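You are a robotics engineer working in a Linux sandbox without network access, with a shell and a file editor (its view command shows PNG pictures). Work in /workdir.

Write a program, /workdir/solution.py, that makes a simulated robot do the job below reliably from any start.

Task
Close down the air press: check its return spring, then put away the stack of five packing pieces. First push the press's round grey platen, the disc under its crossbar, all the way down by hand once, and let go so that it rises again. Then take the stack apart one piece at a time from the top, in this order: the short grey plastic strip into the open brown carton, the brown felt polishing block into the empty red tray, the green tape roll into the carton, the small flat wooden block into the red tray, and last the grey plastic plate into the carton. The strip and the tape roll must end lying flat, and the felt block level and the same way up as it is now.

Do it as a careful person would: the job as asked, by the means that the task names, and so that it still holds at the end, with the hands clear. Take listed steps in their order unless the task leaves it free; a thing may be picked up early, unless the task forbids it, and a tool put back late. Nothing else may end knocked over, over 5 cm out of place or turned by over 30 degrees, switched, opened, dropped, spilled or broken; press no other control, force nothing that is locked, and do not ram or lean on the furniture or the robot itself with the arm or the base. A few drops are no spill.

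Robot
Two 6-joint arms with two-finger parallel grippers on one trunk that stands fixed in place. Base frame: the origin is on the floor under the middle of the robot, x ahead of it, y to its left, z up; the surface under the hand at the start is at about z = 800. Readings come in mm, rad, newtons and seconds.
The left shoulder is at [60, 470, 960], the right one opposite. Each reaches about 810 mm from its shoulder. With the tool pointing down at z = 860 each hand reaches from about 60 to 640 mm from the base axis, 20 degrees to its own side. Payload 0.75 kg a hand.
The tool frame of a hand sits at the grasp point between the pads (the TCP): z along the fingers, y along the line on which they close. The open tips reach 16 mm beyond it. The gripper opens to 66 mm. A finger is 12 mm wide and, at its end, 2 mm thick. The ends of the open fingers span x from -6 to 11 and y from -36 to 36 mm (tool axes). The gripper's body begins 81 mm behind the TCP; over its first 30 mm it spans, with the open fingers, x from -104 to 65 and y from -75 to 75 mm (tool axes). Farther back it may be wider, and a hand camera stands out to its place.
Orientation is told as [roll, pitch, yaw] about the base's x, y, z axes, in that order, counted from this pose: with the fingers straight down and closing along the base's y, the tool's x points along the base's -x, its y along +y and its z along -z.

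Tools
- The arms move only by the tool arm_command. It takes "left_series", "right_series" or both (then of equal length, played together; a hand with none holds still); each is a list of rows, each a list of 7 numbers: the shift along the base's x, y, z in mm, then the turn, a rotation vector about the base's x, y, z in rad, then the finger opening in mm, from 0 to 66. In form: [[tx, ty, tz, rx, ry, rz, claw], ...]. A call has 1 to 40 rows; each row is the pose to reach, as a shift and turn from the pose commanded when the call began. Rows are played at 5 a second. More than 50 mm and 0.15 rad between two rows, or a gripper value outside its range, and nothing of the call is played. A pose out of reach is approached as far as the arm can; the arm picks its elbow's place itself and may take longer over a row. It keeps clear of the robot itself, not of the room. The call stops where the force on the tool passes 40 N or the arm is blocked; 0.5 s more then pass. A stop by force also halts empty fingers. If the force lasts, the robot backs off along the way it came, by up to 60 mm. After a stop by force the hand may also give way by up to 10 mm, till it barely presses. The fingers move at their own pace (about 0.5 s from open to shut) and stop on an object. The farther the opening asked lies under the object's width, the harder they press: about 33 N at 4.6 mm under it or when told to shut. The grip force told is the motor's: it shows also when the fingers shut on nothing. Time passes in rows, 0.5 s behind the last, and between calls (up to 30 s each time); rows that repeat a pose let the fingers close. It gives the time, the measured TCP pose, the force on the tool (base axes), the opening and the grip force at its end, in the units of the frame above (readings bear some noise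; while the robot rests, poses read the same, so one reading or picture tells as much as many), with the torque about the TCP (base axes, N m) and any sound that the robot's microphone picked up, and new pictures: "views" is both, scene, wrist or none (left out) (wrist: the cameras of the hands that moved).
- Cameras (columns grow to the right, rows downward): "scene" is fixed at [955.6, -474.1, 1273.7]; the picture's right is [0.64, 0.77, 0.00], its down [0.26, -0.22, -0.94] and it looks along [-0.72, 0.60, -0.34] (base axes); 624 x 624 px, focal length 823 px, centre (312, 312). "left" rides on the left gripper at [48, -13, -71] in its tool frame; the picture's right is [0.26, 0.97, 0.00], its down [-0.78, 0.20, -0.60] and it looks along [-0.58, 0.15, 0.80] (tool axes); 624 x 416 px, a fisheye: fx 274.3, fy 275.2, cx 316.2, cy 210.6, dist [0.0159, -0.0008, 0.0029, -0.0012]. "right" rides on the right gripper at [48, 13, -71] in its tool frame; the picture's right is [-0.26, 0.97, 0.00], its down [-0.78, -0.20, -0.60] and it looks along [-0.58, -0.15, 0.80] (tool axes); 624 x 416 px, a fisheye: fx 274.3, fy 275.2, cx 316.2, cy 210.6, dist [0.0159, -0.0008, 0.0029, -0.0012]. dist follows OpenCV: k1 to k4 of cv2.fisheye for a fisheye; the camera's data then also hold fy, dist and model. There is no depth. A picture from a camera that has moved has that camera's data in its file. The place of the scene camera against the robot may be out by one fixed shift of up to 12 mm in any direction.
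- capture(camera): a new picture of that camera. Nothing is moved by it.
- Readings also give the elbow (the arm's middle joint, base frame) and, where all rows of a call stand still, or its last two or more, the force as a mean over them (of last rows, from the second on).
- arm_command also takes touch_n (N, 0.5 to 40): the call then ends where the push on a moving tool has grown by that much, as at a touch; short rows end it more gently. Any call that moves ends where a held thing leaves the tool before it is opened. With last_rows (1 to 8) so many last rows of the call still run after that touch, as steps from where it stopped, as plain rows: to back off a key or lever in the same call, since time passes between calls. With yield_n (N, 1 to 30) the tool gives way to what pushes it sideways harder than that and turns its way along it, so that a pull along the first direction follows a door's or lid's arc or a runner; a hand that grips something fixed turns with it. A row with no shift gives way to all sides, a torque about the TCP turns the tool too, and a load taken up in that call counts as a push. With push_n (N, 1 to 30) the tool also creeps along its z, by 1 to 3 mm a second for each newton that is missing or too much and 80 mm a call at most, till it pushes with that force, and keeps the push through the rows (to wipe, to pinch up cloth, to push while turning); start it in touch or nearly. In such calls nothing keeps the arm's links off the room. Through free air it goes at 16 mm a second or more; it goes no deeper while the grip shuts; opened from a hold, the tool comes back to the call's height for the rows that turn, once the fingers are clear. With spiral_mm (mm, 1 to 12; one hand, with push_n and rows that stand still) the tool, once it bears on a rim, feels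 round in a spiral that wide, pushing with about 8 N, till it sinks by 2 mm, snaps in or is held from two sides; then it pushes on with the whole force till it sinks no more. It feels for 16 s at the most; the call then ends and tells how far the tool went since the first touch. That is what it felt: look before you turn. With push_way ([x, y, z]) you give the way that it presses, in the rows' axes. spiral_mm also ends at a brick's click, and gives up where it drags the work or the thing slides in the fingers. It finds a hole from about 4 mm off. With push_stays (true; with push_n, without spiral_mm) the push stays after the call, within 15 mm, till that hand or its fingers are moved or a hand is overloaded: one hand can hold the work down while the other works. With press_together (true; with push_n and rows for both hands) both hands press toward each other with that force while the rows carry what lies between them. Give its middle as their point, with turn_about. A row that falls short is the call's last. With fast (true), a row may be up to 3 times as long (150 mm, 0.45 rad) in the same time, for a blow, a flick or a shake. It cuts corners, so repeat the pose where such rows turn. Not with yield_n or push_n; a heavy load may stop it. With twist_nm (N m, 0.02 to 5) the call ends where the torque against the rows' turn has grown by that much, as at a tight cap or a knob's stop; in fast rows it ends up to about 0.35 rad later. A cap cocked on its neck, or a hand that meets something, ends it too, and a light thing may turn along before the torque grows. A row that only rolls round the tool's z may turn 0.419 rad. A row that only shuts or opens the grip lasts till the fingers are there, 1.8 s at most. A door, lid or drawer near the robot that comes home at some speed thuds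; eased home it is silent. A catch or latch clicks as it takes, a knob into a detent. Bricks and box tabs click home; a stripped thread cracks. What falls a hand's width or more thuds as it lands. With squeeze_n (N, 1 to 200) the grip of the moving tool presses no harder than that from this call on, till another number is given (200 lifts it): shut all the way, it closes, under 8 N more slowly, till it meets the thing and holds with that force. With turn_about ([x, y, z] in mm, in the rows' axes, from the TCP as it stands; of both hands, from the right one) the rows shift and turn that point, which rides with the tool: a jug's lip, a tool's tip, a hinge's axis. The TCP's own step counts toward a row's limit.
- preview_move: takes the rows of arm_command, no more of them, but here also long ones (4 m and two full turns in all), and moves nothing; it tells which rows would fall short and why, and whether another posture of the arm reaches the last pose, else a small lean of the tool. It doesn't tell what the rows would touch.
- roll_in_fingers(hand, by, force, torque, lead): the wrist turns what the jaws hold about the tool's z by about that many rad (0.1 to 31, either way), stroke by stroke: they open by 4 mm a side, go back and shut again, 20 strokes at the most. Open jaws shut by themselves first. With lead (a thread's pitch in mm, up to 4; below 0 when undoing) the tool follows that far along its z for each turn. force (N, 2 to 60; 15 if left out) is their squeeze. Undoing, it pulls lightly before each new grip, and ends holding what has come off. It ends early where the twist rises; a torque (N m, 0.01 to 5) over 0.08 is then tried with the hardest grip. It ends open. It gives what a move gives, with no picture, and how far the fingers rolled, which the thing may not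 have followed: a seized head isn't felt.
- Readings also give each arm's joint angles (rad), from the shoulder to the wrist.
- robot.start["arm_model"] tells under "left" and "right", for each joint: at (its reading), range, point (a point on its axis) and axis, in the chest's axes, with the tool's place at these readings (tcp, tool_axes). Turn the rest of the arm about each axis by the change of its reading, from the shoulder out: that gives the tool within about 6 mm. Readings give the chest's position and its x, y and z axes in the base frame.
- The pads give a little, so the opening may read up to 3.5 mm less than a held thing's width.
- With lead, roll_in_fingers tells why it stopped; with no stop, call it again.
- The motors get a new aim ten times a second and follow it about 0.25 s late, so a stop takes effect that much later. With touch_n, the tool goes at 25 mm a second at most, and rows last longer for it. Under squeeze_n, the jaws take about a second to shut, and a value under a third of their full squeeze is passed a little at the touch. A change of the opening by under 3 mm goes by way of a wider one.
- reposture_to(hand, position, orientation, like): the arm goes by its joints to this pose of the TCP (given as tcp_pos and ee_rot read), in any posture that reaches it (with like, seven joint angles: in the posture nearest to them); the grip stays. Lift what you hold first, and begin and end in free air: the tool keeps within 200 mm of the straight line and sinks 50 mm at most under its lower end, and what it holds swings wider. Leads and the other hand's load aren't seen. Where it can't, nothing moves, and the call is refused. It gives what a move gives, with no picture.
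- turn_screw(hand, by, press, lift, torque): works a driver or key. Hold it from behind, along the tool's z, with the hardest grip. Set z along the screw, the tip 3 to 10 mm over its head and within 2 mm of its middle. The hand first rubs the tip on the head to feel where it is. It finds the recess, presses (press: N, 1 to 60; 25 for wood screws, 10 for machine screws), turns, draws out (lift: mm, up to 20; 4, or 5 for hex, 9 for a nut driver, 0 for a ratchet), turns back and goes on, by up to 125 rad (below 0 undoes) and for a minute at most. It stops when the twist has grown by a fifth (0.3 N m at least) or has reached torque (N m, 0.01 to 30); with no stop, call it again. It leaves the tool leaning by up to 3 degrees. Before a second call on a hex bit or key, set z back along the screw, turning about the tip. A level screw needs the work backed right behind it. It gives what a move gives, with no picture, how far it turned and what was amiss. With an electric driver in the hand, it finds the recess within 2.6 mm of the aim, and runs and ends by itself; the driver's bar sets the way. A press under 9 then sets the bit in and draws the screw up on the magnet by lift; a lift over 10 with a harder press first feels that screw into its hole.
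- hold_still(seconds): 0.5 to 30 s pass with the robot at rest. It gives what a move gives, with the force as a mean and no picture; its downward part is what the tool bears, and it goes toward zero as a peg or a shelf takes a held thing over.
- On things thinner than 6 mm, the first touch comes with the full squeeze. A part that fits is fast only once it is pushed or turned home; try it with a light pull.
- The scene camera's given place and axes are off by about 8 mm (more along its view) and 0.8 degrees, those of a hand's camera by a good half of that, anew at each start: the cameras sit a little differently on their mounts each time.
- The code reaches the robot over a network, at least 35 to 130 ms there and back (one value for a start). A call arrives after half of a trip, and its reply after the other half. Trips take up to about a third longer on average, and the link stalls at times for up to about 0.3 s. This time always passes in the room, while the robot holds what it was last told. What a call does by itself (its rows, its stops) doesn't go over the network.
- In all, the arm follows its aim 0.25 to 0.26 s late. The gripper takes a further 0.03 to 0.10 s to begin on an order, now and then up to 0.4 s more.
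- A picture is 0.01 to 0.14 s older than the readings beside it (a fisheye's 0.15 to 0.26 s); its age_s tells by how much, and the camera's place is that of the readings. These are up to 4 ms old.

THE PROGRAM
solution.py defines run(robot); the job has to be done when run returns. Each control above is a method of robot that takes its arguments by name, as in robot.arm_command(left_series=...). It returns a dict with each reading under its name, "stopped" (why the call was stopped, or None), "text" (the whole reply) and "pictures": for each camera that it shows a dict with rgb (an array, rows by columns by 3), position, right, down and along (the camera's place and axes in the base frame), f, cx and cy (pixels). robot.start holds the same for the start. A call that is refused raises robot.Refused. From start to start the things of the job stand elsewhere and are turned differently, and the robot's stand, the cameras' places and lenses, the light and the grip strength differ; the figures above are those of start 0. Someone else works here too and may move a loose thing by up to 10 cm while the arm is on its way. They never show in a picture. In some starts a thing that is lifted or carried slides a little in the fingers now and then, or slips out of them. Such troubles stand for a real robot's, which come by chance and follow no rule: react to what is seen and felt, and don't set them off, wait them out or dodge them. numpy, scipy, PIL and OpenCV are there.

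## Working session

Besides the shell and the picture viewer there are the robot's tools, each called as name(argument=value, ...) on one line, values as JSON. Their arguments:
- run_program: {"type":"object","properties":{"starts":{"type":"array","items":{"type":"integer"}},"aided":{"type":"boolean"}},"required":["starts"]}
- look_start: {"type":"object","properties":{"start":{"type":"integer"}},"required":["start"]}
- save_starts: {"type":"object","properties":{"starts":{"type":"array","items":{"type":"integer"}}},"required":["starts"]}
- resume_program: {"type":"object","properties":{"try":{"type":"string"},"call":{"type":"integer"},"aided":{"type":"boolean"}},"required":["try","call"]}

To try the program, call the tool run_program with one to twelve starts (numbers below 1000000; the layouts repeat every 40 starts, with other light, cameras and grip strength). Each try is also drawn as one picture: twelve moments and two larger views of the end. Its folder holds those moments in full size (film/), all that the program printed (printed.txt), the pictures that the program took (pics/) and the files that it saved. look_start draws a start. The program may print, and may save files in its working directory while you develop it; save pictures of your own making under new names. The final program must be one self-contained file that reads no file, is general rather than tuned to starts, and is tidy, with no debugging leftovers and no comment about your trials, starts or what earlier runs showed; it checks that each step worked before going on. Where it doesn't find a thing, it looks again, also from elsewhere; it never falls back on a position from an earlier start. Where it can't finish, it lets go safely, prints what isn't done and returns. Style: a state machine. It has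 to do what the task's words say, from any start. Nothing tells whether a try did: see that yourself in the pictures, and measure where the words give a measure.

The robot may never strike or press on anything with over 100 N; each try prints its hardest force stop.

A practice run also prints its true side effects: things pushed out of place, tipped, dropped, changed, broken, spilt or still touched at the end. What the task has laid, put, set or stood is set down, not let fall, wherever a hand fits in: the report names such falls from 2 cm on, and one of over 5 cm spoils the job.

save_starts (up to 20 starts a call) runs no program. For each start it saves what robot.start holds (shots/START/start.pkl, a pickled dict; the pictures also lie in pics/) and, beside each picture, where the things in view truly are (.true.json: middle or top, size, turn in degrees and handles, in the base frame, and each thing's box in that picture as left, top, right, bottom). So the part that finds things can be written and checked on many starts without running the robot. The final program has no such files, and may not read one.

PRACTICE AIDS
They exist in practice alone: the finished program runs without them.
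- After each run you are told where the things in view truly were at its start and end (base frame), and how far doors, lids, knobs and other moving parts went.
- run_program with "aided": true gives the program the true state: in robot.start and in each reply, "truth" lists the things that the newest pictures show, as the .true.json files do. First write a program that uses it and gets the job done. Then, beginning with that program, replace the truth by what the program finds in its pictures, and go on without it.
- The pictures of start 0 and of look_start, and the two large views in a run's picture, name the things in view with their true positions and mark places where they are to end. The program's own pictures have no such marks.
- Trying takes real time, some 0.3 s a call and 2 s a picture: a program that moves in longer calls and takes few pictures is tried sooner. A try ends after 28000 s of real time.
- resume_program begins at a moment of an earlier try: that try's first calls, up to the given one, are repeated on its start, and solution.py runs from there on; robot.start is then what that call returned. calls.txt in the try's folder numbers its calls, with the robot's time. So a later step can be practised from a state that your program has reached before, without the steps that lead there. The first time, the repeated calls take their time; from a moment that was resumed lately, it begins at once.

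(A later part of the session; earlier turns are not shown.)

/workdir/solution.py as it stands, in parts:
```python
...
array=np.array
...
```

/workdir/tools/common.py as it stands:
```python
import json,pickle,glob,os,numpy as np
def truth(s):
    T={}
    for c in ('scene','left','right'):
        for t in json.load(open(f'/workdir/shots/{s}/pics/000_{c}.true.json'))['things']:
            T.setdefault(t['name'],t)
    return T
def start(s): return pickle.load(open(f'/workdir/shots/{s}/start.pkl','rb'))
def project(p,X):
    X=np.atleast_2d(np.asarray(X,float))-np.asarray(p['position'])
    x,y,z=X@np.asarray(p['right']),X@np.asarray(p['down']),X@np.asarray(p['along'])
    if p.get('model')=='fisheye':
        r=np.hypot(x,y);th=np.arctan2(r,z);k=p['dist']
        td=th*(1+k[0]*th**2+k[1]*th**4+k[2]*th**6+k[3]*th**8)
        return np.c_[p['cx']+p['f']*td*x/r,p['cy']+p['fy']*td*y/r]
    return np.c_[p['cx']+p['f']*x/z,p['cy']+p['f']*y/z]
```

```bash
cd /workdir && cat src/b_arm.py src/d_plan.py src/z_debug.py
```

```text
# ------------------------------------------------------------------ arms

class Blocked(Exception):
    """A move was stopped before its end."""


class Arm:
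    """One arm: its kinematics, its learnt errors and moves that make up for joint friction."""

    JOINTS = [0, 1, 3, 4, 5, 6]     # the readings that belong to real joints
    SAG = np.array([0, 14, 8, 0, 0, 0]) * 1e-3          # mean lag of a joint behind its aim
    STICTION = np.array([2, 17, 9, 3, 3, 1]) * 1e-3     # added lag against the way it moves
    OFFSET, PLAY, BASE, HAND, MOUNT = (slice(i, i + 6) for i in range(0, 30, 6))
    ERROR_SIGMA = np.array([0.02, 0.02, 0.02, 0.04, 0.04, 0.04,
                            0.0012, 0.0015, 0.0015, 0.003, 0.003, 0.003,
                            6, 6, 6, 0.007, 0.007, 0.007,
                            1, 1, 1, 0.008, 0.008, 0.008,
                            4, 4, 4, 0.009, 0.009, 0.009])

    def __init__(self, robot, name):
        self.robot, self.name = robot, name
        model = robot.start["arm_model"][name]
        points = np.array(model["point"])[self.JOINTS]
        self.limits = np.array(model["range"])[self.JOINTS]
        self.shoulder = points[1] + robot.start["chest position"]
        self.side = np.sign(self.shoulder[1])
        self.signs = np.where([1, 0, 0, 1, 0, 1], np.sign(model["axis"][0][2]), 1)
        self.upper, self.fore = norm(points[2] - points[1]), norm(points[4] - points[2])
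        self.hand = norm(model["tcp"] - points[4])
        self.crook = np.arccos(unit(points[4] - points[2]) @ unit(points[2] - points[1]))
        self.crook = model["at"][3] - self.crook    # elbow reading at which the arm is straight
        self.errors, self.slots = np.zeros(30), None
        self.read(robot.start)
        self.stiction = self.STICTION
        self.aim, self.claw = self.joints - self.lag(self.joints, 0), WIDE_OPEN
        self.calibrated = False
        picture = robot.start["pictures"][name]
        axes = Rotation.from_matrix(np.c_[picture["right"], picture["down"], picture["along"]])
        self.mount = inv(self.forward(self.joints)) @ frame(picture["position"], axes.as_matrix())
        self.lens = Lens(picture)
        self.last_look = self.joints

    def read(self, reply):
        self.joints = np.array(reply[self.name + "_joint angles"])[self.JOINTS]
        self.opening = reply[self.name + "_grip_width"]
        self.force = np.array(reply.get(self.name + "_mean force", reply[self.name + "_ft_force"]))

    def forward(self, joints):
        """Tool pose of an ideal arm at these joint angles."""
        waist, shoulder, elbow, swivel, pitch, roll = np.moveaxis(joints * self.signs, -1, 0)
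        upper = about(Z, waist) @ about(Y, shoulder + self.crook)
        fore = about(Z, waist) @ about(Y, shoulder + elbow)
        tool = fore @ about(Z, swivel) @ about(Y, pitch) @ about(Z, roll)
        return frame(self.shoulder + (self.upper * upper + self.fore * fore + self.hand * tool) @ Z, tool)

    def reach(self, joints):
        """From the shoulder to the wrist."""
        return place(self.forward(joints), -self.hand * Z) - self.shoulder

    def base(self, errors):
        return nudged(frame(self.shoulder), errors[..., self.BASE]) @ frame(-self.shoulder)

    def tool(self, joints=None, errors=None):
        """Where the tool truly is at these readings, as far as the arm's errors are known."""
        joints = self.joints if joints is None else joints
        errors = self.errors if errors is None else errors
        ideal = self.forward(joints + errors[..., self.OFFSET] + errors[..., self.PLAY])
        return self.base(errors) @ ideal @ nudged(frame(), errors[..., self.HAND])

    def solve(self, pose, elbow=None):
        """Readings that bring the tool to a pose, and the reach to spare there (below 0: none)."""
        ideal = inv(self.base(self.errors)) @ pose @ inv(nudged(frame(), self.errors[self.HAND]))
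        x, y, z = np.moveaxis(place(ideal, -self.hand * Z) - self.shoulder, -1, 0)
        spare = self.upper + self.fore - 3 - np.sqrt(x * x + y * y + z * z)
        stretch = self.upper + self.fore - 3 - np.clip(spare, 0, 500)
        bend = np.arccos((stretch ** 2 - self.upper ** 2 - self.fore ** 2) / (2 * self.upper * self.fore))
        if elbow is not None:
            bend = elbow + self.errors[self.OFFSET][2] + self.errors[self.PLAY][2] - self.crook
        lean = np.arctan2(np.hypot(x, y), z) - np.arctan2(np.sin(bend), self.upper / self.fore + np.cos(bend))
        waist = np.arctan2(y, x)
        wrist = (about(Z, waist) @ about(Y, lean + bend)).swapaxes(-1, -2) @ ideal[..., :3, :3]
        joints = np.stack([waist, lean - self.crook, bend + self.crook,
                           np.arctan2(wrist[..., 1, 2], wrist[..., 0, 2]),
                           np.arccos(np.clip(wrist[..., 2, 2], -1, 1)),
                           np.arctan2(wrist[..., 2, 1], -wrist[..., 2, 0])], -1)
        joints = joints * self.signs - self.errors[self.OFFSET] - self.errors[self.PLAY]
        room = np.minimum(joints - self.limits[:, 0], self.limits[:, 1] - joints).min(-1)
        room = np.minimum(room, joints[..., 4] - 0.2)
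        return joints, np.minimum(spare, 300 * (room - 0.04))

    def play(self, aims, claw=None, rest=1, shift=0.0, **options):
        """Send joint aims as rows of arm_command."""
        claw = self.claw if claw is None else float(np.clip(claw, 0, WIDE_OPEN))
        steps = [self.aim]
        for aim in aims:
            gap = twist_between(self.forward(steps[-1]), self.forward(aim))
            count = int(max(norm(gap[:3]) / 45, norm(gap[3:]) / 0.14)) + 1
            steps += list(np.linspace(steps[-1], aim, count + 1)[1:])
        claws = list(np.linspace(self.claw, claw, len(steps))[1:]) + [claw] * rest
        steps = steps[1:] + steps[-1:] * rest
        for first in range(0, len(steps), 40):
            part = slice(first, first + 40)
            poses = shifted(self.forward(np.array(steps[part])), shift)
            rows = np.c_[twist_between(self.forward(self.aim), poses), claws[part]]
            reply = self.robot.arm_command(**{self.name + "_series": rows.tolist()}, **options)
            self.read(reply)
            self.aim, self.claw = steps[part][-1], claws[part][-1]
            if reply["stopped"]:
                self.aim = self.joints - self.lag(self.joints, 0)
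                raise Blocked(reply["stopped"])
        return reply

    def lag(self, joints, way):
        """How far the joints rest off their aims after moving a given way (-1 to 1 for each)."""
        load = np.ones(6)
        load[1] = norm(self.reach(joints)[:2]) / 500
        return load * self.SAG - way * (0.4 + 0.6 * load) * self.stiction

    def follow(self, path, free=True):
        """Move along a path of readings, each aim led by the lag; free moves teach the friction."""
        start, middle = self.joints, self.lag(self.joints, 0)
        way = way_before = np.clip((start - self.aim - middle) / (self.lag(start, 1) - middle), -1, 1)
        self.aim = start - self.lag(start, way)
        aims, anchor = [], start
        for joints in path:
            moving = abs(joints - anchor) > 0.0015
            way, anchor = np.where(moving, np.sign(joints - anchor), way), np.where(moving, joints, anchor)
            if not aims:
                aims.append(0.3 * self.aim + 0.7 * (start - self.lag(start, way)))
            aims.append(joints - self.lag(joints, way))
        self.play(aims)
        if free:
            miss = self.joints - path[-1]
            overshoot = np.clip(miss * (way - way_before) / 2, -self.STICTION, self.STICTION)
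            self.stiction = np.clip(self.stiction - 0.15 * overshoot, 0.3 * self.STICTION, 2 * self.STICTION)
            self.aim = self.aim + 0.6 * (abs(self.joints - start) > 0.003) * miss

    def urge(self, pose):
        """Keeping the arm straight, shift its aim by what it lacks to a pose: on a load, this adds force."""
        aim = self.aim + self.solve(pose, self.joints[2])[0] - self.joints
        aim = self.solve(self.tool(aim), self.crook)[0]
        bent = self.joints[2] - self.crook > 0.07 and self.aim[2] - self.crook < 0.01
        self.play(np.linspace(self.aim, aim, 3)[1:], shift=0.7 * bent * unit(self.reach(aim)))

    def path_to(self, pose, step, joints=None):
        """Readings that take the tool along a straight line while the wrist joints turn evenly."""
        joints = self.joints if joints is None else joints
        start, end = self.tool(joints), self.solve(pose)[0]
        count = int(max(norm(pose[:3, 3] - start[:3, 3]), 250 * abs(end - joints).max()) / step) + 1
        share = np.linspace(0, 1, count + 1)[1:, None]
        share = (share + 0.5 - 0.5 * np.cos(np.pi * share)) / 2
        turning = self.tool(joints + share * (end - joints))
        path = self.solve(frame(start[:3, 3] + share * (pose - start)[:3, 3], turning[:, :3, :3]))[0]
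        path = np.unwrap(np.vstack([joints, path]), axis=0)[1:]
        return np.clip(path, self.limits[:, 0] + 0.03, self.limits[:, 1] - 0.03)

    def move(self, pose, step=25.0, within=None):
        """Go to a pose at about `step` mm a row; with `within`, correct till it is that near."""
        self.follow(self.path_to(pose, step))
        for _ in range(5 if within else 0):
            if norm(place(self.tool(), TIP) - place(pose, TIP)) < within:
                break
            self.follow(self.path_to(pose, step))

    def grip(self, opening, rows=1, **options):
        self.play([self.aim] * rows, opening, rest=2, **options)

    def photograph(self):
        reply = self.play([self.aim], views="wrist")
        return View(self, reply["pictures"][self.name]["rgb"])


# ------------------------------------------------------------------ planning

DOWN = np.diag([-1.0, 1.0, -1.0])   # the tool pointing down, its camera looking ahead
ROOMY = 30.0                        # gaps wider than this are all alike


def pointing(yaw, tilt=0.0, heading=0.0):
    """Tool rotation: turned by yaw about the vertical, then its tips swung out toward a heading."""
    axis = np.stack([np.sin(heading), -np.cos(heading), 0 * heading], -1)
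    return turn(axis * np.asarray(tilt)[..., None]) @ about(Z, yaw) @ DOWN


def least(*values):
    """A smooth minimum, so that the second worst of several margins counts as well."""
    return -1.5 * np.logaddexp.reduce(-np.array(np.broadcast_arrays(*values)) / 1.5)


def clearance(solids, poses, obstacles, level=BENCH):
    """For each pose of the moving solids: the least gap to all that stands higher than a level."""
    shape, poses = poses.shape[:-2], poses.reshape(-1, 4, 4)
    corners = place(poses, np.vstack([solid.corners for solid in solids]))
    low, high = corners.min((0, 1)) - ROOMY, corners.max((0, 1)) + ROOMY
    height = corners[..., 2].min(1) - level
    gap, edges = np.where(height < -1, height, ROOMY), [np.zeros((1, 3))]
    for thing in obstacles:
        for solid in thing.body:
            extent = place(thing.pose, solid.corners)
            if (extent.max(0) > low).all() and (extent.min(0) < high).all() and extent[:, 2].max() > level + 2:
                gap = np.minimum(gap, solid.distance(place(inv(thing.pose), corners)).min(1))
                points = place(thing.pose, solid.points)
                edges.append(points[((points > low) & (points < high)).all(1)])
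    for part in np.array_split(np.arange(len(poses)), len(poses) // 100 + 1):
        points = place(inv(poses[part]), np.vstack(edges))
        gap[part] = np.min([gap[part]] + [solid.distance(points).min(1) for solid in solids], axis=0)
    return gap.reshape(shape)


def plan_route(arm, goal, solids, obstacles):
    """Joint path to a pose, over the obstacles at the lowest height that clears them."""
    ends = np.array([arm.tool(), goal])
    wanted = min(18, clearance(solids, ends, obstacles).min() - 1)
    routes = []
    for height in np.arange(ends[:, 2, 3].min(), BENCH + 400, 15):
        path = arm.joints[None]
        for pose in [shifted(end, Z * (height - end[2, 3])) for end in ends if end[2, 3] < height] + [goal]:
            path = np.vstack([path, arm.path_to(pose, 22, path[-1])])
        routes.append((clearance(solids, arm.tool(path), obstacles).min(), path[1:]))
        if routes[-1][0] >= wanted:
            break
    return max(routes, key=lambda route: route[0])


class Push:
    """A way to push the platen with one finger of the open hand, clear of the rest of the press.

    The arm stays straight all the way: with the elbow bent, its friction reads as a force that,
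    on top of the spring's, would trip the force stop. The numbers of a push are the finger's side,
    the spot on the platen (along and across the crossbar), the hand's swing about the line from
    the shoulder, its roll, and how these two change down to the bottom.
    """

    SPREAD = np.array([0, 3, 2, 0.15, 0.2, 0.15, 0.2])

    def __init__(self, arm, press):
        self.arm, self.press = arm, press
        guesses = np.stack(grid([-1, 1], [0], [23], np.arange(-1.6, 1.6, 0.15), circle(24) - np.pi, [0], [0]), 1)
        self.refine(guesses, np.geomspace(1, 0.15, 14))

    def refine(self, guesses, scales):
        def mutate(numbers, scale):
            return numbers + scale * self.SPREAD * RANDOM.normal(size=numbers.shape)

        self.numbers = evolve(guesses, lambda numbers, _: self.rate(numbers), mutate, scales, 12, 12)
        self.merit = self.rate(self.numbers[None])[0]

    def poses(self, depths, numbers=None):
        """Tool poses with the platen pushed in by these depths; at negative ones, over it."""
        numbers = self.numbers if numbers is None else numbers
        side, along, across, swing, roll, more_swing, more_roll = numbers.T[..., None]
        arm, depths = self.arm, np.array(depths)
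        spot = np.broadcast_arrays(along, across - 0.3 * depths.clip(max=0), PLATEN_TOP + 5 - depths)
        spot = place(self.press.pose, np.stack(spot, -1) @ about(Z, BAR_ANGLE).T)
        x, y, z = np.moveaxis(spot - place(arm.base(arm.errors), arm.shoulder), -1, 0)
        lever = self.fingertip(side) + arm.hand * Z + arm.errors[Arm.HAND][:3]
        span, length = np.sqrt(x * x + y * y + z * z), norm(lever, axis=-1)
        kink = (span ** 2 + length ** 2 - (arm.upper + arm.fore) ** 2) / (2 * span * length)
        share = ramp(depths, 0, PLATEN_STROKE)
        rotation = (about(Z, np.arctan2(y, x)) @ about(Y, np.arccos(z / span))
                    @ about(Z, swing + share * more_swing) @ about(Y, np.arccos(kink.clip(-1, 1)))
                    @ about(Z, roll + share * more_roll) @ turn(np.cross(unit(lever), Z)))
        return frame(spot, rotation) @ frame(-self.fingertip(side))

    @staticmethod
    def fingertip(side):
        return TIP + np.multiply.outer(side, Y * WIDE_OPEN / 2)

    def rate(self, numbers):
        poses = self.poses([-35, -15, 0, 15, 30, 45, 58, PLATEN_STROKE], numbers)
        hand = hand_solids(WIDE_OPEN)
        fingers, body = (clearance(part, poses, [self.press], BENCH + 62).min(1) for part in (hand[:2], hand[2:]))
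        rim = PLATEN_RADIUS - 2 - norm(numbers[:, 1:3], axis=1)
        shortfall = np.minimum(self.arm.solve(poses)[1].min(1) + 5, 0) + np.minimum(rim - 6, 0)
        return least(1.6 * fingers, body, 1.5 * rim) + 2 * shortfall - 3 * norm(numbers[:, 5:], axis=1)

    def depth(self):
        """How far the finger has the platen pushed in."""
        return PLATEN_TOP + 5 - place(inv(self.press.pose) @ self.arm.tool(), self.fingertip(self.numbers[0]))[2]

    def advance(self, step):
        """Urge the finger on by a step; gives how far it got."""
        before = self.depth()
        self.arm.urge(self.poses([before + step])[0])
        return self.depth() - before


# ---- development only
import pickle, time, traceback
np.set_printoptions(precision=1, suppress=True, linewidth=200)
LOG = []
class Spy:
    def __init__(s, robot):
        s.r = robot; s.start = robot.start; s.Refused = robot.Refused; LOG.append(dict(robot.start, call='start'))
    def __getattr__(s, name):
        def f(**k):
            r = getattr(s.r, name)(**k); LOG.append(dict(r, call=name, args=k))
            if r['stopped'] or 'reach' in r['text']: say('STOP', r['stopped'], [l for l in r['text'].split('\n') if not l.startswith(('left', 'right', 'chest', 'time'))])
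            return r
        return f
NOTES = open('notes.txt', 'w')
def say(*a): print(len(LOG) - 1, *a, file=NOTES, flush=True)
real_run = run
def run(robot):
    try: real_run(Spy(robot))
    except Exception: print(traceback.format_exc())
    finally: pickle.dump(LOG, open('log.pkl', 'wb'))
```

```bash
cd /workdir && cat src/c_vision.py; cat tmp/exp2.py
```

```text
# ------------------------------------------------------------------ pictures

class Lens:
    """A hand camera's fisheye model."""

    def __init__(self, picture):
        self.focal = np.array([picture["f"], picture["fy"]])
        self.centre = np.array([picture["cx"], picture["cy"]])
        self.warp = np.r_[np.array(picture["dist"])[::-1], 1]
        self.cast = None    # the camera's colour cast, once it has been measured
        rows, columns = picture["rgb"].shape[:2]
        self.cells = np.stack(np.meshgrid(np.arange(0.5, columns, 2), np.arange(0.5, rows, 2)), -1)
        offset = (self.cells - self.centre) / self.focal
        angles = np.linspace(0, 1.5, 300)
        angle = np.interp(norm(offset, axis=-1), angles * np.polyval(self.warp, angles ** 2), angles)
        self.rays = np.dstack([unit(offset) * np.sin(angle)[..., None], np.cos(angle)])
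        self.blind = angle > 1.08
        self.blind[[0, -1]] = True

    def pixels(self, points):
        radius = np.hypot(points[..., 0], points[..., 1]) + 1e-9
        angle = np.minimum(np.arctan2(radius, points[..., 2]), 1.6)
        scale = angle * np.polyval(self.warp, angle ** 2) / radius
        return self.centre + self.focal * points[..., :2] * scale[..., None]

    def depth(self, solids, pose):
        """Half-size picture of the distance to solids whose pose in the camera's frame is given."""
        depth = np.full(self.blind.shape, 1e4, np.float32)
        for solid in solids:
            towards = unit(place(pose, solid.corners))
            axis = unit(towards.mean(0))
            spread = (towards @ axis).min()
            near = self.rays @ axis >= (spread if spread > 0 else -1)
            entry = solid.entry(inv(pose)[:3, 3], self.rays[near] @ pose[:3, :3])
            depth[near] = np.minimum(depth[near], entry)
        return depth


def lookup(image, pixels):
    column, row = np.moveaxis(np.rint(pixels).astype(int), -1, 0)
    return image[row.clip(0, image.shape[0] - 1), column.clip(0, image.shape[1] - 1)]


class View:
    """One picture of a hand camera, sorted into colours, with the readings that go with it."""

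    def __init__(self, arm, rgb):
        self.arm, self.lens, self.rgb = arm, arm.lens, rgb
        self.joints, self.opening = arm.joints, arm.opening
        image = cv2.GaussianBlur(rgb.astype(np.float32), (0, 0), 0.7)
        chroma = np.log(image[..., ::2] + 8) - np.log(image[..., 1:2] + 8)
        if self.lens.cast is None:
            lit, cast = chroma[(image.min(2) > 70) & (image.max(2) < 235)], np.zeros(2, np.float32)
            for radius in (0.2, 0.12, 0.08, 0.05):
                cast = np.vstack([cast, lit[norm(lit - cast, axis=1) < radius]]).mean(0)
            self.lens.cast = cast
        warm, cold = np.moveaxis(chroma - self.lens.cast, -1, 0)
        hue, saturation, light = np.degrees(np.arctan2(cold, warm)), np.hypot(warm, cold), image.mean(2)
        self.colours = {
            "red": ramp(abs(hue + 3), 28, 18) * ramp(saturation, 0.15, 0.33),
            "brown": ramp(abs(hue + 54), 26, 16) * ramp(saturation, 0.1, 0.25),
            "green": ramp(abs(hue + 140), 40, 25) * ramp(saturation, 0.15, 0.35),
            "blue": ramp(abs(hue - 105), 35, 22) * ramp(saturation, 0.2, 0.4),
            "grey": ramp(saturation, 0.3, 0.2) * ramp(light, 160, 130) * ramp(cold + 0.6 * warm, 0.01, 0.06),
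            "pale": ramp(saturation, 0.35, 0.25) * ramp(light, 50, 80),
            "dark": ramp(image.max(2), 80, 50)}
        image[..., ::2] /= np.exp(self.lens.cast)
        self.shades = np.dstack([image.mean(2), 2 * (image[..., ::2] - image[..., 1:2])])
        self.cover = {}     # for each thing: depth of all else, and where that has the thing's colour

    def outline(self, thing, solid, poses):
        """The solid's visible outline for each of the poses (camera frame).

        Gives, per outline point: the pose's index, the point on the solid, its pixel, the outward
        direction in the picture and the length in pixels that it stands for.
        """
        eyes = -np.einsum("hji,hj->hi", poses[:, :3, :3], poses[:, :3, 3])
        first, second = (eyes @ side.T > (side * solid.points).sum(1) for side in (solid.first, solid.second))
        which, sample = np.nonzero((first != second) | (first & solid.creases))
        points, rotations = solid.points[sample], poses[which, :3, :3]
        seen = np.einsum("nij,nj->ni", rotations, points) + poses[which, :3, 3]
        pixels = self.lens.pixels(seen)
        along = self.lens.pixels(seen + np.einsum("nij,nj->ni", rotations, solid.spans[sample])) - pixels
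        outward = unit(along)[:, ::-1] * (-1, 1) * np.where(first[which, sample], 1, -1)[:, None]
        free = norm(seen, axis=1) < lookup(self.cover[thing][0], pixels / 2 - 0.25)
        for mask in thing.masks:
            if mask is not solid:
                free &= mask.entry(eyes[which], points - eyes[which]) > 0.995
        return which[free], points[free], pixels[free], outward[free], norm(along[free], axis=1)

    def evidence(self, thing, poses, reach=2.5):
        """For each pose: how many pixels of outline the picture bears out, and how many should show."""
        borne, shown = np.zeros((2, len(poses)))
        for solid in thing.looks:
            which, _, pixels, outward, length = self.outline(thing, solid, poses)
            inner, outer = pixels - reach * outward, pixels + reach * outward
            inside, outside = lookup(self.shades, inner), lookup(self.shades, outer)
            proof = ramp(norm(inside - outside, axis=1) / (20 + inside[:, 0]), 0.06, 0.25)
            if solid.colour:
                colour = self.colours[solid.colour]
                alike = lookup(self.cover[thing][1], outer / 2 - 0.25)
                change = np.maximum(1 - lookup(colour, outer), 0.7 * np.maximum(alike, proof))
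                proof = lookup(colour, inner) * change * (0.6 + 0.4 * proof)
            borne += np.bincount(which, proof * length, len(poses))
            shown += np.bincount(which, length, len(poses))
        return borne, shown

    def score(self, thing, poses, reach):
        borne, shown = self.evidence(thing, poses, reach)
        return borne - 0.4 * shown

    def edges(self, thing, pose, reach):
        """Outline points, the edge pixels found within reach of them, their normals and weights."""
        found = []
        offsets = np.arange(-reach - 3, reach + 3.1, 0.5)
        for solid in thing.looks:
            _, points, pixels, outward, length = self.outline(thing, solid, pose[None])
            if not len(points):
                continue
            lines = (pixels[:, None] + offsets[:, None] * outward[:, None]).astype(np.float32)
            shades = cv2.remap(self.shades, lines, None, cv2.INTER_CUBIC, borderMode=cv2.BORDER_REPLICATE)
            slope = norm(shades[:, 6:-4] - shades[:, 4:-6], axis=2)
            before, here, after = slope[:, :-2], slope[:, 1:-1], slope[:, 2:]
            merit = ((here >= before) & (here > after) & (here > 3.5)) * np.minimum(here, 25)
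            merit *= np.exp(-0.5 * (offsets[6:-6] / reach) ** 2)
            if solid.colour:
                colour = cv2.remap(self.colours[solid.colour], lines, None, cv2.INTER_LINEAR)
                merit *= np.maximum(colour[:, 1:-11] - colour[:, 11:-1] - 0.3, 0)
            keep = np.flatnonzero(merit.max(1) > 0)
            peak = keep, merit[keep].argmax(1)
            shift = offsets[6:-6][peak[1]] + (before - after)[peak] / (before - 2 * here + after)[peak] / 4
            found.append((points[keep], pixels[keep] + shift[:, None] * outward[keep], outward[keep],
                          np.minimum(length[keep] / 6, 1)))
        return [np.concatenate(column) for column in zip(*found)]


# ------------------------------------------------------------------ the estimate

FLAT = np.array([1, 1, 0, 0, 0, 0.02])      # how a thing that stays flat can be off, per mm
FREE = np.array([1, 1, 1, 0.03, 0.03, 0.03])
SEATED = 0.15 * FREE                        # how well a thing lies on what is under it


class World:
    """Kalman filter over the errors of both arms and the poses of all things."""

    GOOD_MATCH = 0.55   # share of its outline that must be borne out for a thing to count as seen
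    IN_VIEW = 60        # pixels of outline that must show for a picture to tell anything

    def __init__(self, arms, things):
        self.arms, self.things = arms, things
        sigma = []
        for member in arms + things:
            own = Arm.ERROR_SIGMA if member in arms else FREE
            member.slots = np.arange(len(own)) + len(sigma)
            sigma += list(own)
        self.cov = np.diag(np.square(sigma))

    def known(self):
        return [thing for thing in self.things if thing.pose is not None]

    def put(self, thing, pose, sigma, holder=None):
        """Start a thing's estimate afresh."""
        thing.pose, thing.holder = pose, holder
        self.fade(thing.slots, 0, sigma)

    def fade(self, slots, share, sigma):
        self.cov[slots] *= share
        self.cov[:, slots] *= share
        self.cov[slots, slots] += (1 - share ** 2) * sigma ** 2

    def doubt(self, thing, sigma):
        self.cov[thing.slots, thing.slots] += sigma ** 2

    def to_camera(self, view, held=False, errors=None):
        """Transform into a view's camera frame from the base frame or, if held, the tool frame."""
        arm = view.arm
        errors = arm.errors if errors is None else errors
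        mount = nudged(arm.mount, errors[..., Arm.MOUNT])
        return inv(mount if held else arm.tool(view.joints, errors) @ mount)

    def linearise(self, view, thing, change=0.0):
        """A thing's pose in the camera's frame after a change of the state, and its derivative."""
        count, step = len(self.cov), 1e-5
        changes = change + step * np.eye(count + 1, count, -1)
        pose = thing.pose if thing.slots is None else nudged(thing.pose, changes[:, thing.slots])
        poses = self.to_camera(view, thing.holder, view.arm.errors + changes[:, view.arm.slots]) @ pose
        return poses[0], twist_between(poses[0], poses[1:]).T / step

    def find_cover(self, view, things):
        """Work out for each of the things what else is expected in the picture."""
        fingers = view.lens.depth(hand_solids(round(view.opening))[:2], self.to_camera(view, held=True))
        fingers = cv2.erode(np.where(view.lens.blind, 0, fingers), np.ones((5, 5)))
        depths = {other: view.lens.depth(other.body, self.to_camera(view, other.holder) @ other.pose)
                  for other in self.known() if other.holder in (None, view.arm)}
        for thing in things:
            nearest, alike = np.full_like(fingers, 1e4), np.zeros_like(fingers)
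            for other, depth in depths.items():
                if other is not thing:
                    alike[depth < nearest] = other.colour == thing.colour
                    nearest = np.minimum(nearest, depth)
            nearest = np.minimum(1.01 * nearest + 1, cv2.erode(nearest, np.ones((3, 3))) + 12)
            own = np.where(view.lens.blind, 0, 1e4) if thing.slots is None else fingers
            view.cover[thing] = np.minimum(nearest, own), alike

    def track(self, view, thing):
        """The pose in the camera's frame that fits best among those that the estimate allows."""
        pose, slope = self.linearise(view, thing)
        spread = np.linalg.cholesky(slope @ self.cov @ slope.T + 1e-10 * np.eye(6))
        guesses = np.vstack([np.zeros(6), 1.3 * RANDOM.normal(size=(1200, 6))])
        blur = view.lens.pixels(nudged(pose, guesses @ spread.T)[:, :3, 3]).std(0).max()

        def score(tries, scale):
            poses = nudged(pose, tries @ spread.T)
            return view.score(thing, poses, np.clip(blur * scale, 2, 7)) - 2 * (tries ** 2).sum(1)

        scales = [scale for scale in 0.5 * 0.65 ** np.arange(8) if scale > min(0.3, 0.5 / blur)]
        best = evolve(guesses[:int(100 + 50 * blur)], score,
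                      lambda tries, scale: tries + scale * RANDOM.normal(size=tries.shape), scales, 12, 16)
        return nudged(pose, spread @ best)

    def verdict(self, view, thing, pose):
        """True if the picture shows the thing at that pose, False if not, None if it can't tell."""
        borne, shown = np.ravel(view.evidence(thing, pose[None]))
        return None if shown < self.IN_VIEW else bool(borne > self.GOOD_MATCH * shown)

    def fit(self, view, poses):
        """The change of the state, and its covariance, that lays the outlines on the edges."""
        prior, change = inv(self.cov), np.zeros(len(self.cov))
        information = prior
        for reach, outliers in ((4, (50, 8, 2)), (3, (1.5, 1)), (2, (0.7, 0.7))):
            edges = {thing: view.edges(thing, pose, reach) for thing, pose in poses.items()}
            poses = dict(poses)
            for outlier in outliers:
                information, pull = prior.copy(), prior @ change
                for thing in filter(edges.get, edges):
                    points, pixels, normals, weights = edges[thing]
                    poses[thing], slope = self.linearise(view, thing, change)
                    near = nudged(poses[thing], 1e-5 * np.eye(7, 6, -1))
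                    miss = ((view.lens.pixels(place(near, points)) - pixels) * normals).sum(-1)
                    rows = (miss[1:] - miss[0]).T / 1e-5
                    weighted = rows.T * weights / (1 + (miss[0] / outlier) ** 2)
                    information += slope.T @ (weighted @ rows) @ slope
                    pull += slope.T @ (weighted @ miss[0])
                change = change - np.linalg.solve(information, pull)
        return change, inv(information)

    def observe(self, view, things=None):
        """Take in a picture. Gives the verdict on each known thing."""
        arm = view.arm
        memory = 0.9 * np.exp(-2 * norm(view.joints - arm.last_look))
        self.fade(arm.slots[Arm.PLAY], memory, Arm.ERROR_SIGMA[Arm.PLAY])
        arm.errors[Arm.PLAY] *= memory
        arm.last_look = view.joints
        things = things or [thing for thing in self.known() if thing.holder in (None, arm)]
        self.find_cover(view, things)
        poses = {thing: self.track(view, thing) for thing in things
                 if self.verdict(view, thing, self.to_camera(view, thing.holder) @ thing.pose) is not None}
        verdicts = {thing: self.verdict(view, thing, pose) for thing, pose in poses.items()}
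        change, cov = self.fit(view, {thing: poses[thing] for thing in poses if verdicts[thing]})
        self.cov = (cov + cov.T) / 2
        for member in self.arms:
            member.errors = member.errors + change[member.slots]
        for thing in self.known():
            thing.pose = nudged(thing.pose, change[thing.slots])
        return verdicts

    def align_camera(self, views):
        """Learn how a camera sits on its hand from the open fingers, dark in all of the pictures."""
        view = View(views[0].arm, np.max([view.rgb for view in views], axis=0))
        fingers = make_fingers(view.opening)
        fingers.pose, fingers.holder = frame(), view.arm
        return self.observe(view, [fingers]).get(fingers) and self.observe(view, [fingers]).get(fingers)

    def spots(self, view, thing, heights):
        """Points at the given heights that lie behind random pixels of the thing's colour."""
        odds = cv2.blur(view.colours[thing.colour], (5, 5))[::2, ::2] ** 4
        odds = odds * (view.cover[thing][0] > 120) * (1.02 - view.cover[thing][1])
        camera = inv(self.to_camera(view))
        rays = view.lens.rays.reshape(-1, 3) @ camera[:3, :3].T
        odds = (odds.ravel().astype(float) + 1e-9) * (rays[:, 2] < -0.25)
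        rays = rays[RANDOM.choice(len(rays), len(heights), p=odds / odds.sum())]
        return camera[:3, 3] + rays * ((heights - camera[2, 3]) / rays[:, 2])[:, None]

    def search(self, views, thing, guesses, freedom):
        """The pose near any of the guesses that the pictures together bear out best."""
        def score(poses, scale):
            return sum(view.score(thing, self.to_camera(view, thing.holder) @ poses, np.clip(scale, 2, 7))
                       for view in views)

        def mutate(poses, scale):
            return nudged(poses, scale * freedom * RANDOM.normal(size=(len(poses), 6)))

        return evolve(guesses, score, mutate, (8, 6, 5, 4, 3, 2, 1.5, 1, 0.7), 50, 12)

    def find(self, views, thing, guesses=None):
        """Search pictures for a thing that stands on the bench; if it shows, it joins the estimate."""
        thing.pose = None
        for view in views:
            self.find_cover(view, [thing])
        if guesses is None:
            spots = np.vstack([self.spots(view, thing, np.full(3000 // len(views), BENCH + thing.size[2] / 2)) for view in views])
            guesses = frame(spots, about(Z, RANDOM.uniform(0, np.pi, len(spots))))
        pose = self.search(views, thing, guesses, FLAT)
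        borne, shown = np.hstack([view.evidence(thing, self.to_camera(view) @ pose[None], 4) for view in views])
        if borne.sum() > max(0.5 * shown.sum(), 3 * self.IN_VIEW):
            self.put(thing, pose, np.minimum(30 * FLAT, (30, 30, 0, 0, 0, 0.1)) + SEATED)
            for index in np.argsort(-borne):
                self.observe(views[index], [thing])
        return thing.pose is not None
SURVEY=[(290,100,1050,0.0,0.0),(270,250,1020,0.7,0.1),(330,150,1000,1.5,0.0),(280,-30,1020,-0.8,0.1),(340,60,1010,-0.2,0.45)]
def run(robot):
    arms=[Arm(robot,'right'),Arm(robot,'left')];T={t['name']:t for t in robot.start['truth']}
    tray,carton=make_container('tray',150,130,32,'red'),make_container('carton',118,118,45,'brown')
    pieces=[make_block('strip',86,18,16,'grey'),make_felt_block(),make_tape_roll(),make_block('wooden block',43,50,8,'brown'),make_block('plate',87,51,15,'grey')]
    press=make_press();stack,hs=make_stack(pieces);W=World(arms,[tray,carton,press,stack]+pieces)
    def go(a,pose):
        gap,path=plan_route(a,pose,hand_solids(66),W.known());a.follow(path);say('go gap %.0f rows %d'%(gap,len(path)),'err',twist_between(pose,a.tool())*[1,1,1,57,57,57],(a.joints-path[-1])*1e3,a.stiction*1e3)
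    def survey(a):
        V=[]
        for x,y,z,yaw,tilt in SURVEY:
            go(a,frame((x,a.side*y,z),pointing(-a.side*yaw,tilt,-a.side*.3)));V.append(a.photograph())
        say('aligned',W.align_camera(V));return V
    def park(a): go(a,frame((250,a.side*450,1100),pointing(0.)))
    def look(a):
        v=a.photograph();r=W.observe(v);say('look',{t.name:'%.2f'%np.divide(*v.evidence(t,(W.to_camera(v)@t.pose)[None]))[0] for t in r},press.pose[:3,3]);return v
    park(arms[1]);a=arms[0];V=survey(a)
    for v in V:
        if W.find([v],tray): break
    for u in V:
        if u is not v: W.observe(u)
    W.find(V,carton);W.find(V,stack)
    W.put(press,frame(np.r_[stack.pose[:2,3]+(291,-13),800]),FLAT*[2,2,0,0,0,.5]+SEATED)
    for v in V: W.observe(v,[press])
    for t in W.known(): say(t.name,t.pose[:3,3])
    K=[1,1,1,57,57,57,57]
    pushes=[Push(a,press) for a in arms];say([(p.merit,p.numbers*K) for p in pushes]);p=max(pushes,key=lambda p:p.merit)
    if p.arm is not a:
        park(a);a=p.arm
        for v in survey(a): W.observe(v)
    def info():
        u=unit(a.reach(a.joints));t=unit(np.cross(Z,u));d=p.depth()
        return 'depth %.1f'%d,'off',twist_between(p.poses([d])[0],a.tool())*[1,1,1,57,57,57],'bend %.3f'%(a.joints[2]-a.crook),'lag',((a.joints-a.aim)*1e3).round(),'F',np.array([u,t,np.cross(u,t)])@a.force,'|%.0f|'%norm(a.force)
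    go(a,p.poses([-35])[0]@frame(-90*Z));look(a)
    p.refine(p.numbers[None],np.geomspace(.5,.1,12));say(p.merit,p.numbers*K)
    def persist(f,*x):
        for i in range(6):
            try: return f(*x)
            except Blocked: say(*info())
    persist(a.move,p.poses([-35])[0]@frame(-8*Z),10);look(a)
    while p.depth()<-14: p.advance(6);say(*info())
    look(a);still=0;last=0
    for i in range(50):
        gain=persist(p.advance,6);say(*info());d2=p.depth()
        still=still+1 if gain<.8 else 0
        if d2-last>32: a.photograph();last=d2
        if still>=(3 if d2>20 else 16) or d2>80: break
    for i in range(40):
        if p.depth()<-28: break
        persist(p.advance,-10);say(*info())
    look(a);persist(a.move,p.poses([-35])[0]@frame(-90*Z),10);look(a)
```

```bash
cd /workdir && cat runs/012_start9/notes.txt | cut -c1-200 | tail -40; cat tools/mkres.py; cat tmp/exp5.py; cat tools/ed.py; head -30 runs/011_start9/notes.txt | cut -c1-220
```

```text
0 q [  742  1000   496  -613  1150 -2440] [629.3 -90.5 951.8] Fr,t,p [15.9  5.8 25.3] |30|
1 q [  744   998   513  -618  1138 -2429] [628.7 -89.5 947.9] Fr,t,p [16.8  6.2 27.4] |33| 85.0
2 q [  744   995   543  -628  1117 -2417] [628.9 -89.9 940.9] Fr,t,p [21.6  5.8 24. ] |33| 85.8
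3 q [  744   995   545  -628  1115 -2416] [628.9 -89.8 940.2] Fr,t,p [ 1.2  6.4 28. ] |29| 86.6
4 q [  744   995   548  -632  1108 -2403] [629.6 -89.4 940. ] Fr,t,p [ 9.3  6.5 29.2] |31| 87.4
5 q [  744   993   562  -637  1096 -2395] [629.9 -89.2 937.3] Fr,t,p [10.8  6.7 29.7] |32| 88.2
6 q [  744   991   576  -644  1082 -2384] [630.5 -89.  935. ] Fr,t,p [11.9  7.1 30.9] |34| 89.1
7 q [  744   991   590  -649  1070 -2375] [630.6 -88.9 930.9] Fr,t,p [ 7.9  5.8 29.6] |31| 89.9
8 q [  742   991   597  -653  1061 -2365] [631.8 -89.7 929.2] Fr,t,p [ 4.9  6.1 32.8] |34| 90.7
9 q [  742   998   597  -656  1056 -2361] [632.3 -89.3 925.1] Fr,t,p [-4.7  7.3 33.6] |35| 91.5
10 q [  742  1002   609  -663  1044 -2351] [632.6 -89.4 919.3] Fr,t,p [ 4.1  6.1 32.1] |33| 92.2
11 q [  742  1005   613  -667  1037 -2346] [633.1 -89.1 916.6] Fr,t,p [-5.3  6.4 35.3] |36| 93.0
12 q [  742  1009   623  -672  1023 -2335] [633.5 -88.5 911.5] Fr,t,p [ 2.7  6.8 34.7] |35| 93.8
13 q [  740  1012   630  -677  1011 -2328] [634.8 -88.9 908. ] Fr,t,p [ 6.2  7.8 35.6] |37| 94.8
14 STOP stopped in row 1 (right hand): the force on the tool passed its limit at 40 N (the readings are from after the stop); the commanded pose is now the measured one ['stops so far: 1, the hardest 
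14 q [  742  1012   632  -689  1002 -2325] [635.7 -87.6 909.2] Fr,t,p [7.6 1.9 3.8] |9| 95.8
15 q [  744  1004   634  -700   998 -2321] [636.3 -86.7 915.3] Fr,t,p [22.6  2.1  8. ] |24| 96.6
16 q [  744   993   656  -712   979 -2309] [636.7 -86.5 916.7] Fr,t,p [27.9  2.4  8.1] |29| 97.4
17 q [  744   993   658  -714   976 -2300] [636.9 -86.4 916.3] Fr,t,p [11.7  2.4 11.4] |16| 98.2
18 q [  744   990   668  -728   963 -2290] [638.1 -86.4 916.8] Fr,t,p [17.   3.1 14.4] |23| 99.2
19 q [  744   991   667  -726   963 -2292] [638.  -86.1 916.3] Fr,t,p [-15.    3.   15.5] |22| 100.0
20 q [  744   991   667  -728   956 -2290] [638.7 -85.1 917. ] Fr,t,p [-7.1  3.3 18.3] |20| 100.8
21 q [  744   991   668  -735   949 -2278] [639.7 -84.6 917.9] Fr,t,p [ 9.6  2.3 19.1] |21| 101.6
22 q [  744   988   682  -752   935 -2269] [640.6 -84.9 917.1] Fr,t,p [21.3  3.6 21.9] |31| 102.4
import sys,pickle,glob,numpy as np
run,f=sys.argv[1:3]
S=pickle.load(open(f'/workdir/runs/{run}/log.pkl','rb'))[0]
S={k:v for k,v in S.items() if k not in('text','truth')}
S['pictures']={c:{k:(np.asarray(v).tolist()) for k,v in p.items() if k!='rgb'} for c,p in S['pictures'].items()}
src=''.join(open(f).read() for f in sorted(glob.glob('/workdir/src/[a-d]_*.py')))
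src+=f'''
array=np.array
S0={S!r}
for p in S0['pictures'].values(): p['rgb']=np.zeros((416,624,3),'u1')
def mkarm(robot,h='right'):
    now=robot.start;robot.start=S0;a=Arm(robot,h);robot.start=now;a.read(now);return a
def info(a):
    P=a.forward(a.joints);u=unit(place(P,-a.hand*Z)-a.shoulder);t=unit(np.cross(Z,u))
    return 'q',(a.joints*1e3).round().astype(int),P[:3,3],'Fr,t,p',np.array([u,t,np.cross(u,t)])@a.force,'|%.0f|'%norm(a.force)
'''+open(f).read()+open('/workdir/src/z_debug.py').read()
open('/workdir/solution.py','w').write(src)
def run(robot):
    a=mkarm(robot);say(*info(a))
    for i in range(22):
        r=robot.arm_command(right_series=[[0,0,-5,0,0,0,66]]);a.read(r);say(*info(a),r['time'])
def sub(name,*pairs):
    import glob
    f=glob.glob(f'/workdir/src/{name}_*.py')[0];s=open(f).read()
    for a,b in zip(pairs[::2],pairs[1::2]):
        assert s.count(a)==1,(s.count(a),a);s=s.replace(a,b)
    open(f,'w').write(s)
def cut(name,a,b,new):
    import glob
    f=glob.glob(f'/workdir/src/{name}_*.py')[0];s=open(f).read();assert s.count(a)==1,(s.count(a),a);i=s.index(a);j=s.index(b,i) if b else len(s)
    open(f,'w').write(s[:i]+new+s[j:])
1 go gap 30 rows 5 err [ 0.6  0.5 -2.5  0.1  0.5  0. ] [-2.8  6.4  4.1  0.  -1.2 -2.8] [ 2.2 17.5  8.7  3.   2.9  1.1]
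2 go gap 30 rows 11 err [ 1.8 -0.8 -3.3 -0.4  0.5  0. ] [-5.9  8.3 -1.   3.   3.1 -5.9] [ 2.3 16.4  8.9  2.8  3.2  1.1]
4 go gap 30 rows 10 err [-1.3  1.5  0.9  0.   0.2 -0.1] [ 5.   1.3 -4.4  2.2  4.9  5.5] [ 2.6 16.6  9.6  3.   3.2  1.3]
6 go gap 30 rows 9 err [ 0.  -0.5 -0.7  0.1  0.3 -0.1] [-3.2 -0.   2.5  5.  -1.1 -2.2] [ 2.9 16.6  9.9  2.6  3.4  1.3]
8 go gap 30 rows 30 err [-2.7  1.2 -2.3 -0.5 -0.1  0.2] [ 7.3  8.7 -8.1 -5.4  7.8  1.8] [ 2.9 16.6  9.9  2.1  3.4  1.1]
10 go gap 30 rows 10 err [ 0.8 -0.2 -4.9 -0.7  0.3 -0.2] [-1.3 11.5 -2.9 -0.3  5.  -0.3] [ 2.8 18.  10.3  2.1  3.8  1.1]
11 aligned True
11 tray [ 331.3 -266.8  816. ]
11 carton [352.3  14.9 822.5]
11 press [ 656.  -144.6  800. ]
11 stack [ 364.1 -131.4  845. ]
11 [(np.float64(10.272424533853364), array([   1. ,    3.8,   20.6,  -62.8, -137.8,   23.7,   -0.8])), (np.float64(-127.57210558117752), array([ -1. ,  -4.3,  16.6, -59.5,  95.7,  -0.3,  -0. ]))]
13 go gap 30 rows 41 err [-0.7 -0.4  0.1 -0.1  0.4 -0.8] [  1.1  15.2 -32.4   6.9  23.5 -13.3] [ 2.8 15.7  9.   2.1  3.3  1. ]
14 look {'tray': '0.38', 'press': '0.88', 'stack': '0.45'} [ 656.  -144.6  800. ]
14 10.48762262752547 [   1.     3.8   20.4  -56.6 -142.8   18.5    5.9]
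16 look {'press': '0.84'} [ 656.  -144.5  800. ]
17 depth -29.1 off [-0.5 -0.7  0.   0.   0.1 -0.1] bend 0.055 lag [  6. -23.  55. -10.  -7.  17.] F [-11.3   0.1   3.1] |12|
18 depth -2.6 off [-4.1  5.2  0.   0.1 -0.1  0.4] bend 0.062 lag [  5.   3.  62.  -4. -12.  23.] F [12.7  1.9 -7.5] |15|
19 look {'press': '0.84'} [ 655.9 -144.6  800. ]
20 depth -5.1 off [ 1.4 -1.3  0.8  1.3  0.4  0. ] bend 0.087 lag [  5. -20.  87. -12. -22.  26.] F [-4.5 -0.7 -2.3] |5|
21 depth -1.7 off [ 1.3 -2.9  0.1  0.3 -0.2 -0.5] bend 0.073 lag [  3. -16.  73. -16. -16.  27.] F [13.9 -0.  -2.6] |14|
22 depth -11.0 off [ 2.3 -1.7  0.9  1.4  0.6  0. ] bend 0.040 lag [  3. -22.  40. -13.  -9.   8.] F [-7.9  0.3  6. ] |10|
23 depth 4.7 off [-0.3 -0.2 -1.1 -1.5 -0.7  0.3] bend 0.062 lag [  1. -18.  62. -16. -19.  17.] F [12.6  0.5 -1.6] |13|
24 depth -20.5 off [ 3.9 -3.9  1.8  2.7  1.1 -0.3] bend 0.027 lag [  4. -44.  27. -25.  -7.  -7.] F [-5.1  0.7 12.7] |14|
25 depth -0.6 off [-1.1  0.9  0.2  0.4 -0.2 -0.2] bend 0.068 lag [ -1. -45.  68. -25. -23.  20.] F [-10.4  -1.8   5.5] |12|
26 depth -2.3 off [-1.5  1.4  0.2  0.2  0.3  0.3] bend 0.085 lag [  7. -60.  85. -45. -27.  15.] F [5.9 1.6 8.1] |10|
27 depth -2.0 off [-0.4  0.9  0.7  1.   0.4  0.3] bend 0.097 lag [  8. -74.  97. -46. -35.  13.] F [-2.4  2.2 10.1] |11|
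28 STOP None []
28 depth -2.0 off [-1.5 -0.   1.2  1.9  0.6 -0.8] bend 0.043 lag [ 11. -59.  43. -36.  -9.   3.] F [-8.4  3.4 14.3] |17|
29 depth -1.4 off [0.1 1.6 0.7 1.2 0.2 0.3] bend 0.080 lag [ 13. -84.  80. -44. -29.  17.] F [12.   3.  13.9] |19|
```

```bash
cd /workdir && cat tools/dev.py tools/t9.py tools/t11.py; ls runs/012_start9 runs/012_start9/film; python -c "
import pickle
s=pickle.load(open('shots/0/start.pkl','rb'))
import numpy as np
m=s['arm_model']['right'];print(np.array(m['range']),np.array(m['point']),m['tcp'])"
```

```text
import sys,glob,pickle,time,types; sys.path.insert(0,'/workdir/tools')
from common import truth,start
exec(compile(''.join(open(f).read() for f in sorted(glob.glob('/workdir/src/[a-y]_*.py'))),'sol','exec'))
np.set_printoptions(precision=1,suppress=True,linewidth=200)
NAMES={'strip':'short grey plastic strip','felt block':'felt polishing block','tape roll':'insulating tape','wooden block':'wooden packing piece','plate':'grey plastic plate','carton':'coaster carton','tray':'red parts tray','press':'press platen'}
def truepose(t):
    if 'yaw' not in t: return frame(t['centre'][:2]+[800])
    return frame(t['centre'][:2]+[np.mean(t['foot_top_z'])],about(Z,np.radians(t['yaw'])))
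def overlay(world,view,rgb,things=None,k=2,gamma=.8):
    im=cv2.resize((255*(rgb/255.)**gamma).astype('u1'),None,fx=k,fy=k,interpolation=cv2.INTER_CUBIC)
    for t in things or list(view.cover):
        if t.pose is None: continue
        for so in t.looks:
            for u in (view.outline(t,so,(world.to_camera(view,t.holder)@t.pose)[None])[2]+.5)*k-.5: cv2.circle(im,(int(u[0]*16),int(u[1]*16)),14,(0,255,255),-1,cv2.LINE_AA,4)
    return im
def sheet(tiles,cols,path='/workdir/tmp/a.png'):
    tiles=list(tiles)+[tiles[0]*0]*(-len(tiles)%cols)
    cv2.imwrite(path,np.vstack([np.hstack(tiles[i:i+cols]) for i in range(0,len(tiles),cols)])[...,::-1])
exec(open('/workdir/tools/dev.py').read())
for xy in [(651,-43),(651,-93),(651,-143),(701,-93),(751,-193)]:
  for hnd in('right','left'):
    a=Arm(types.SimpleNamespace(start=start(0)),hnd);press=make_press();press.pose=frame(xy+(800,));t0=time.time()
    p=Push(a,press);print(hnd,xy,'%.1f'%p.merit,p.numbers[:3],np.degrees(p.numbers[3:]).round(),'%.0fs'%(time.time()-t0),flush=True)
exec(open('/workdir/tools/dev.py').read())
run=sys.argv[1];h=sys.argv[3] if len(sys.argv)>3 else 'right'
L=pickle.load(open(f'runs/{run}/log.pkl','rb'));a=Arm(types.SimpleNamespace(start=L[0]),h);cmd=a.forward(a.joints)
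for i,r in enumerate(L[1:],1):
    if h+'_series' not in r['args']: continue
    cmd=nudged(cmd,np.array(r['args'][h+'_series'][-1][:6]));a.read(r);q=a.joints;P=a.forward(q)
    J=twist_between(P,a.forward(q+1e-5*np.eye(6)))/1e-5;tau=J[:,:3]@a.force/1e3+J[:,3:]@np.array(r[h+'_ft_torque'])
    w=lambda P:place(P,-a.hand*Z)-a.shoulder;u=unit(w(P));t=unit(np.cross(Z,u))
    if i>=int(sys.argv[2]): print(i,'q',(q*1e3).round().astype(int),'tau',tau,'Fr,t,p',np.array([u,t,np.cross(u,t)])@a.force,'stretch %.2f cmd %.2f'%(norm(w(P)),norm(w(cmd))),'tcp-fk',np.array(r[h+'_tcp_pos'])-P[:3,3],'dz %.1f'%(P-cmd)[2,3])
print(a.crook,a.upper+a.fore);print(L[-2]['text']);print(L[-1]['text'])
runs/012_start9:
calls.txt
film
film.png
log.pkl
notes.txt
printed.txt
solution.py

runs/012_start9/film:
00_0s.png
01_5s.png
02_22s.png
03_27s.png
04_54s.png
05_60s.png
06_72s.png
07_78s.png
08_84s.png
09_90s.png
10_102s.png
11_102s.png
[[-3.05433  3.05433]
 [-1.81514  1.22173]
 [ 0.       0.     ]
 [ 0.03491  3.10669]
 [-3.05433  3.05433]
 [-1.8326   2.19911]
 [-3.05433  3.05433]] [[  60.  -470.   -48.1]
 [  60.  -470.     0. ]
 [  60.  -470.     0. ]
 [ 130.2 -347.5  271.3]
 [ 226.5 -179.3  320.7]
 [ 274.6  -95.2  345.4]
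 [ 273.8  -96.4  240.7]] [273.1, -97.4, 145.7]
```

```bash
cd /workdir && python -c "
import cv2,numpy as np
a=cv2.imread('runs/012_start9/film/09_90s.png');b=cv2.imread('runs/012_start9/film/11_102s.png');print(a.shape)
cv2.imwrite('tmp/a.png',np.hstack([a,b]))"; cat runs/012_start9/printed.txt | tail; cat runs/012_start9/calls.txt | tail -30 | cut -c1-160
```

```text
(400, 640, 3)
27 75.9 s arm_command
28 76.9 s arm_command
29 78.1 s arm_command
30 79.3 s arm_command
31 80.5 s arm_command
32 81.7 s arm_command
33 83.0 s arm_command
34 84.2 s arm_command
35 85.0 s arm_command
36 85.8 s arm_command
37 86.6 s arm_command
38 87.4 s arm_command
39 88.2 s arm_command
40 89.1 s arm_command
41 89.9 s arm_command
42 90.7 s arm_command
43 91.5 s arm_command
44 92.2 s arm_command
45 93.0 s arm_command
46 93.8 s arm_command
47 94.8 s arm_command
48 95.8 s arm_command
49 96.6 s arm_command
50 97.4 s arm_command
51 98.2 s arm_command
52 99.2 s arm_command
53 100.0 s arm_command
54 100.8 s arm_command
55 101.6 s arm_command
56 102.4 s arm_command
```

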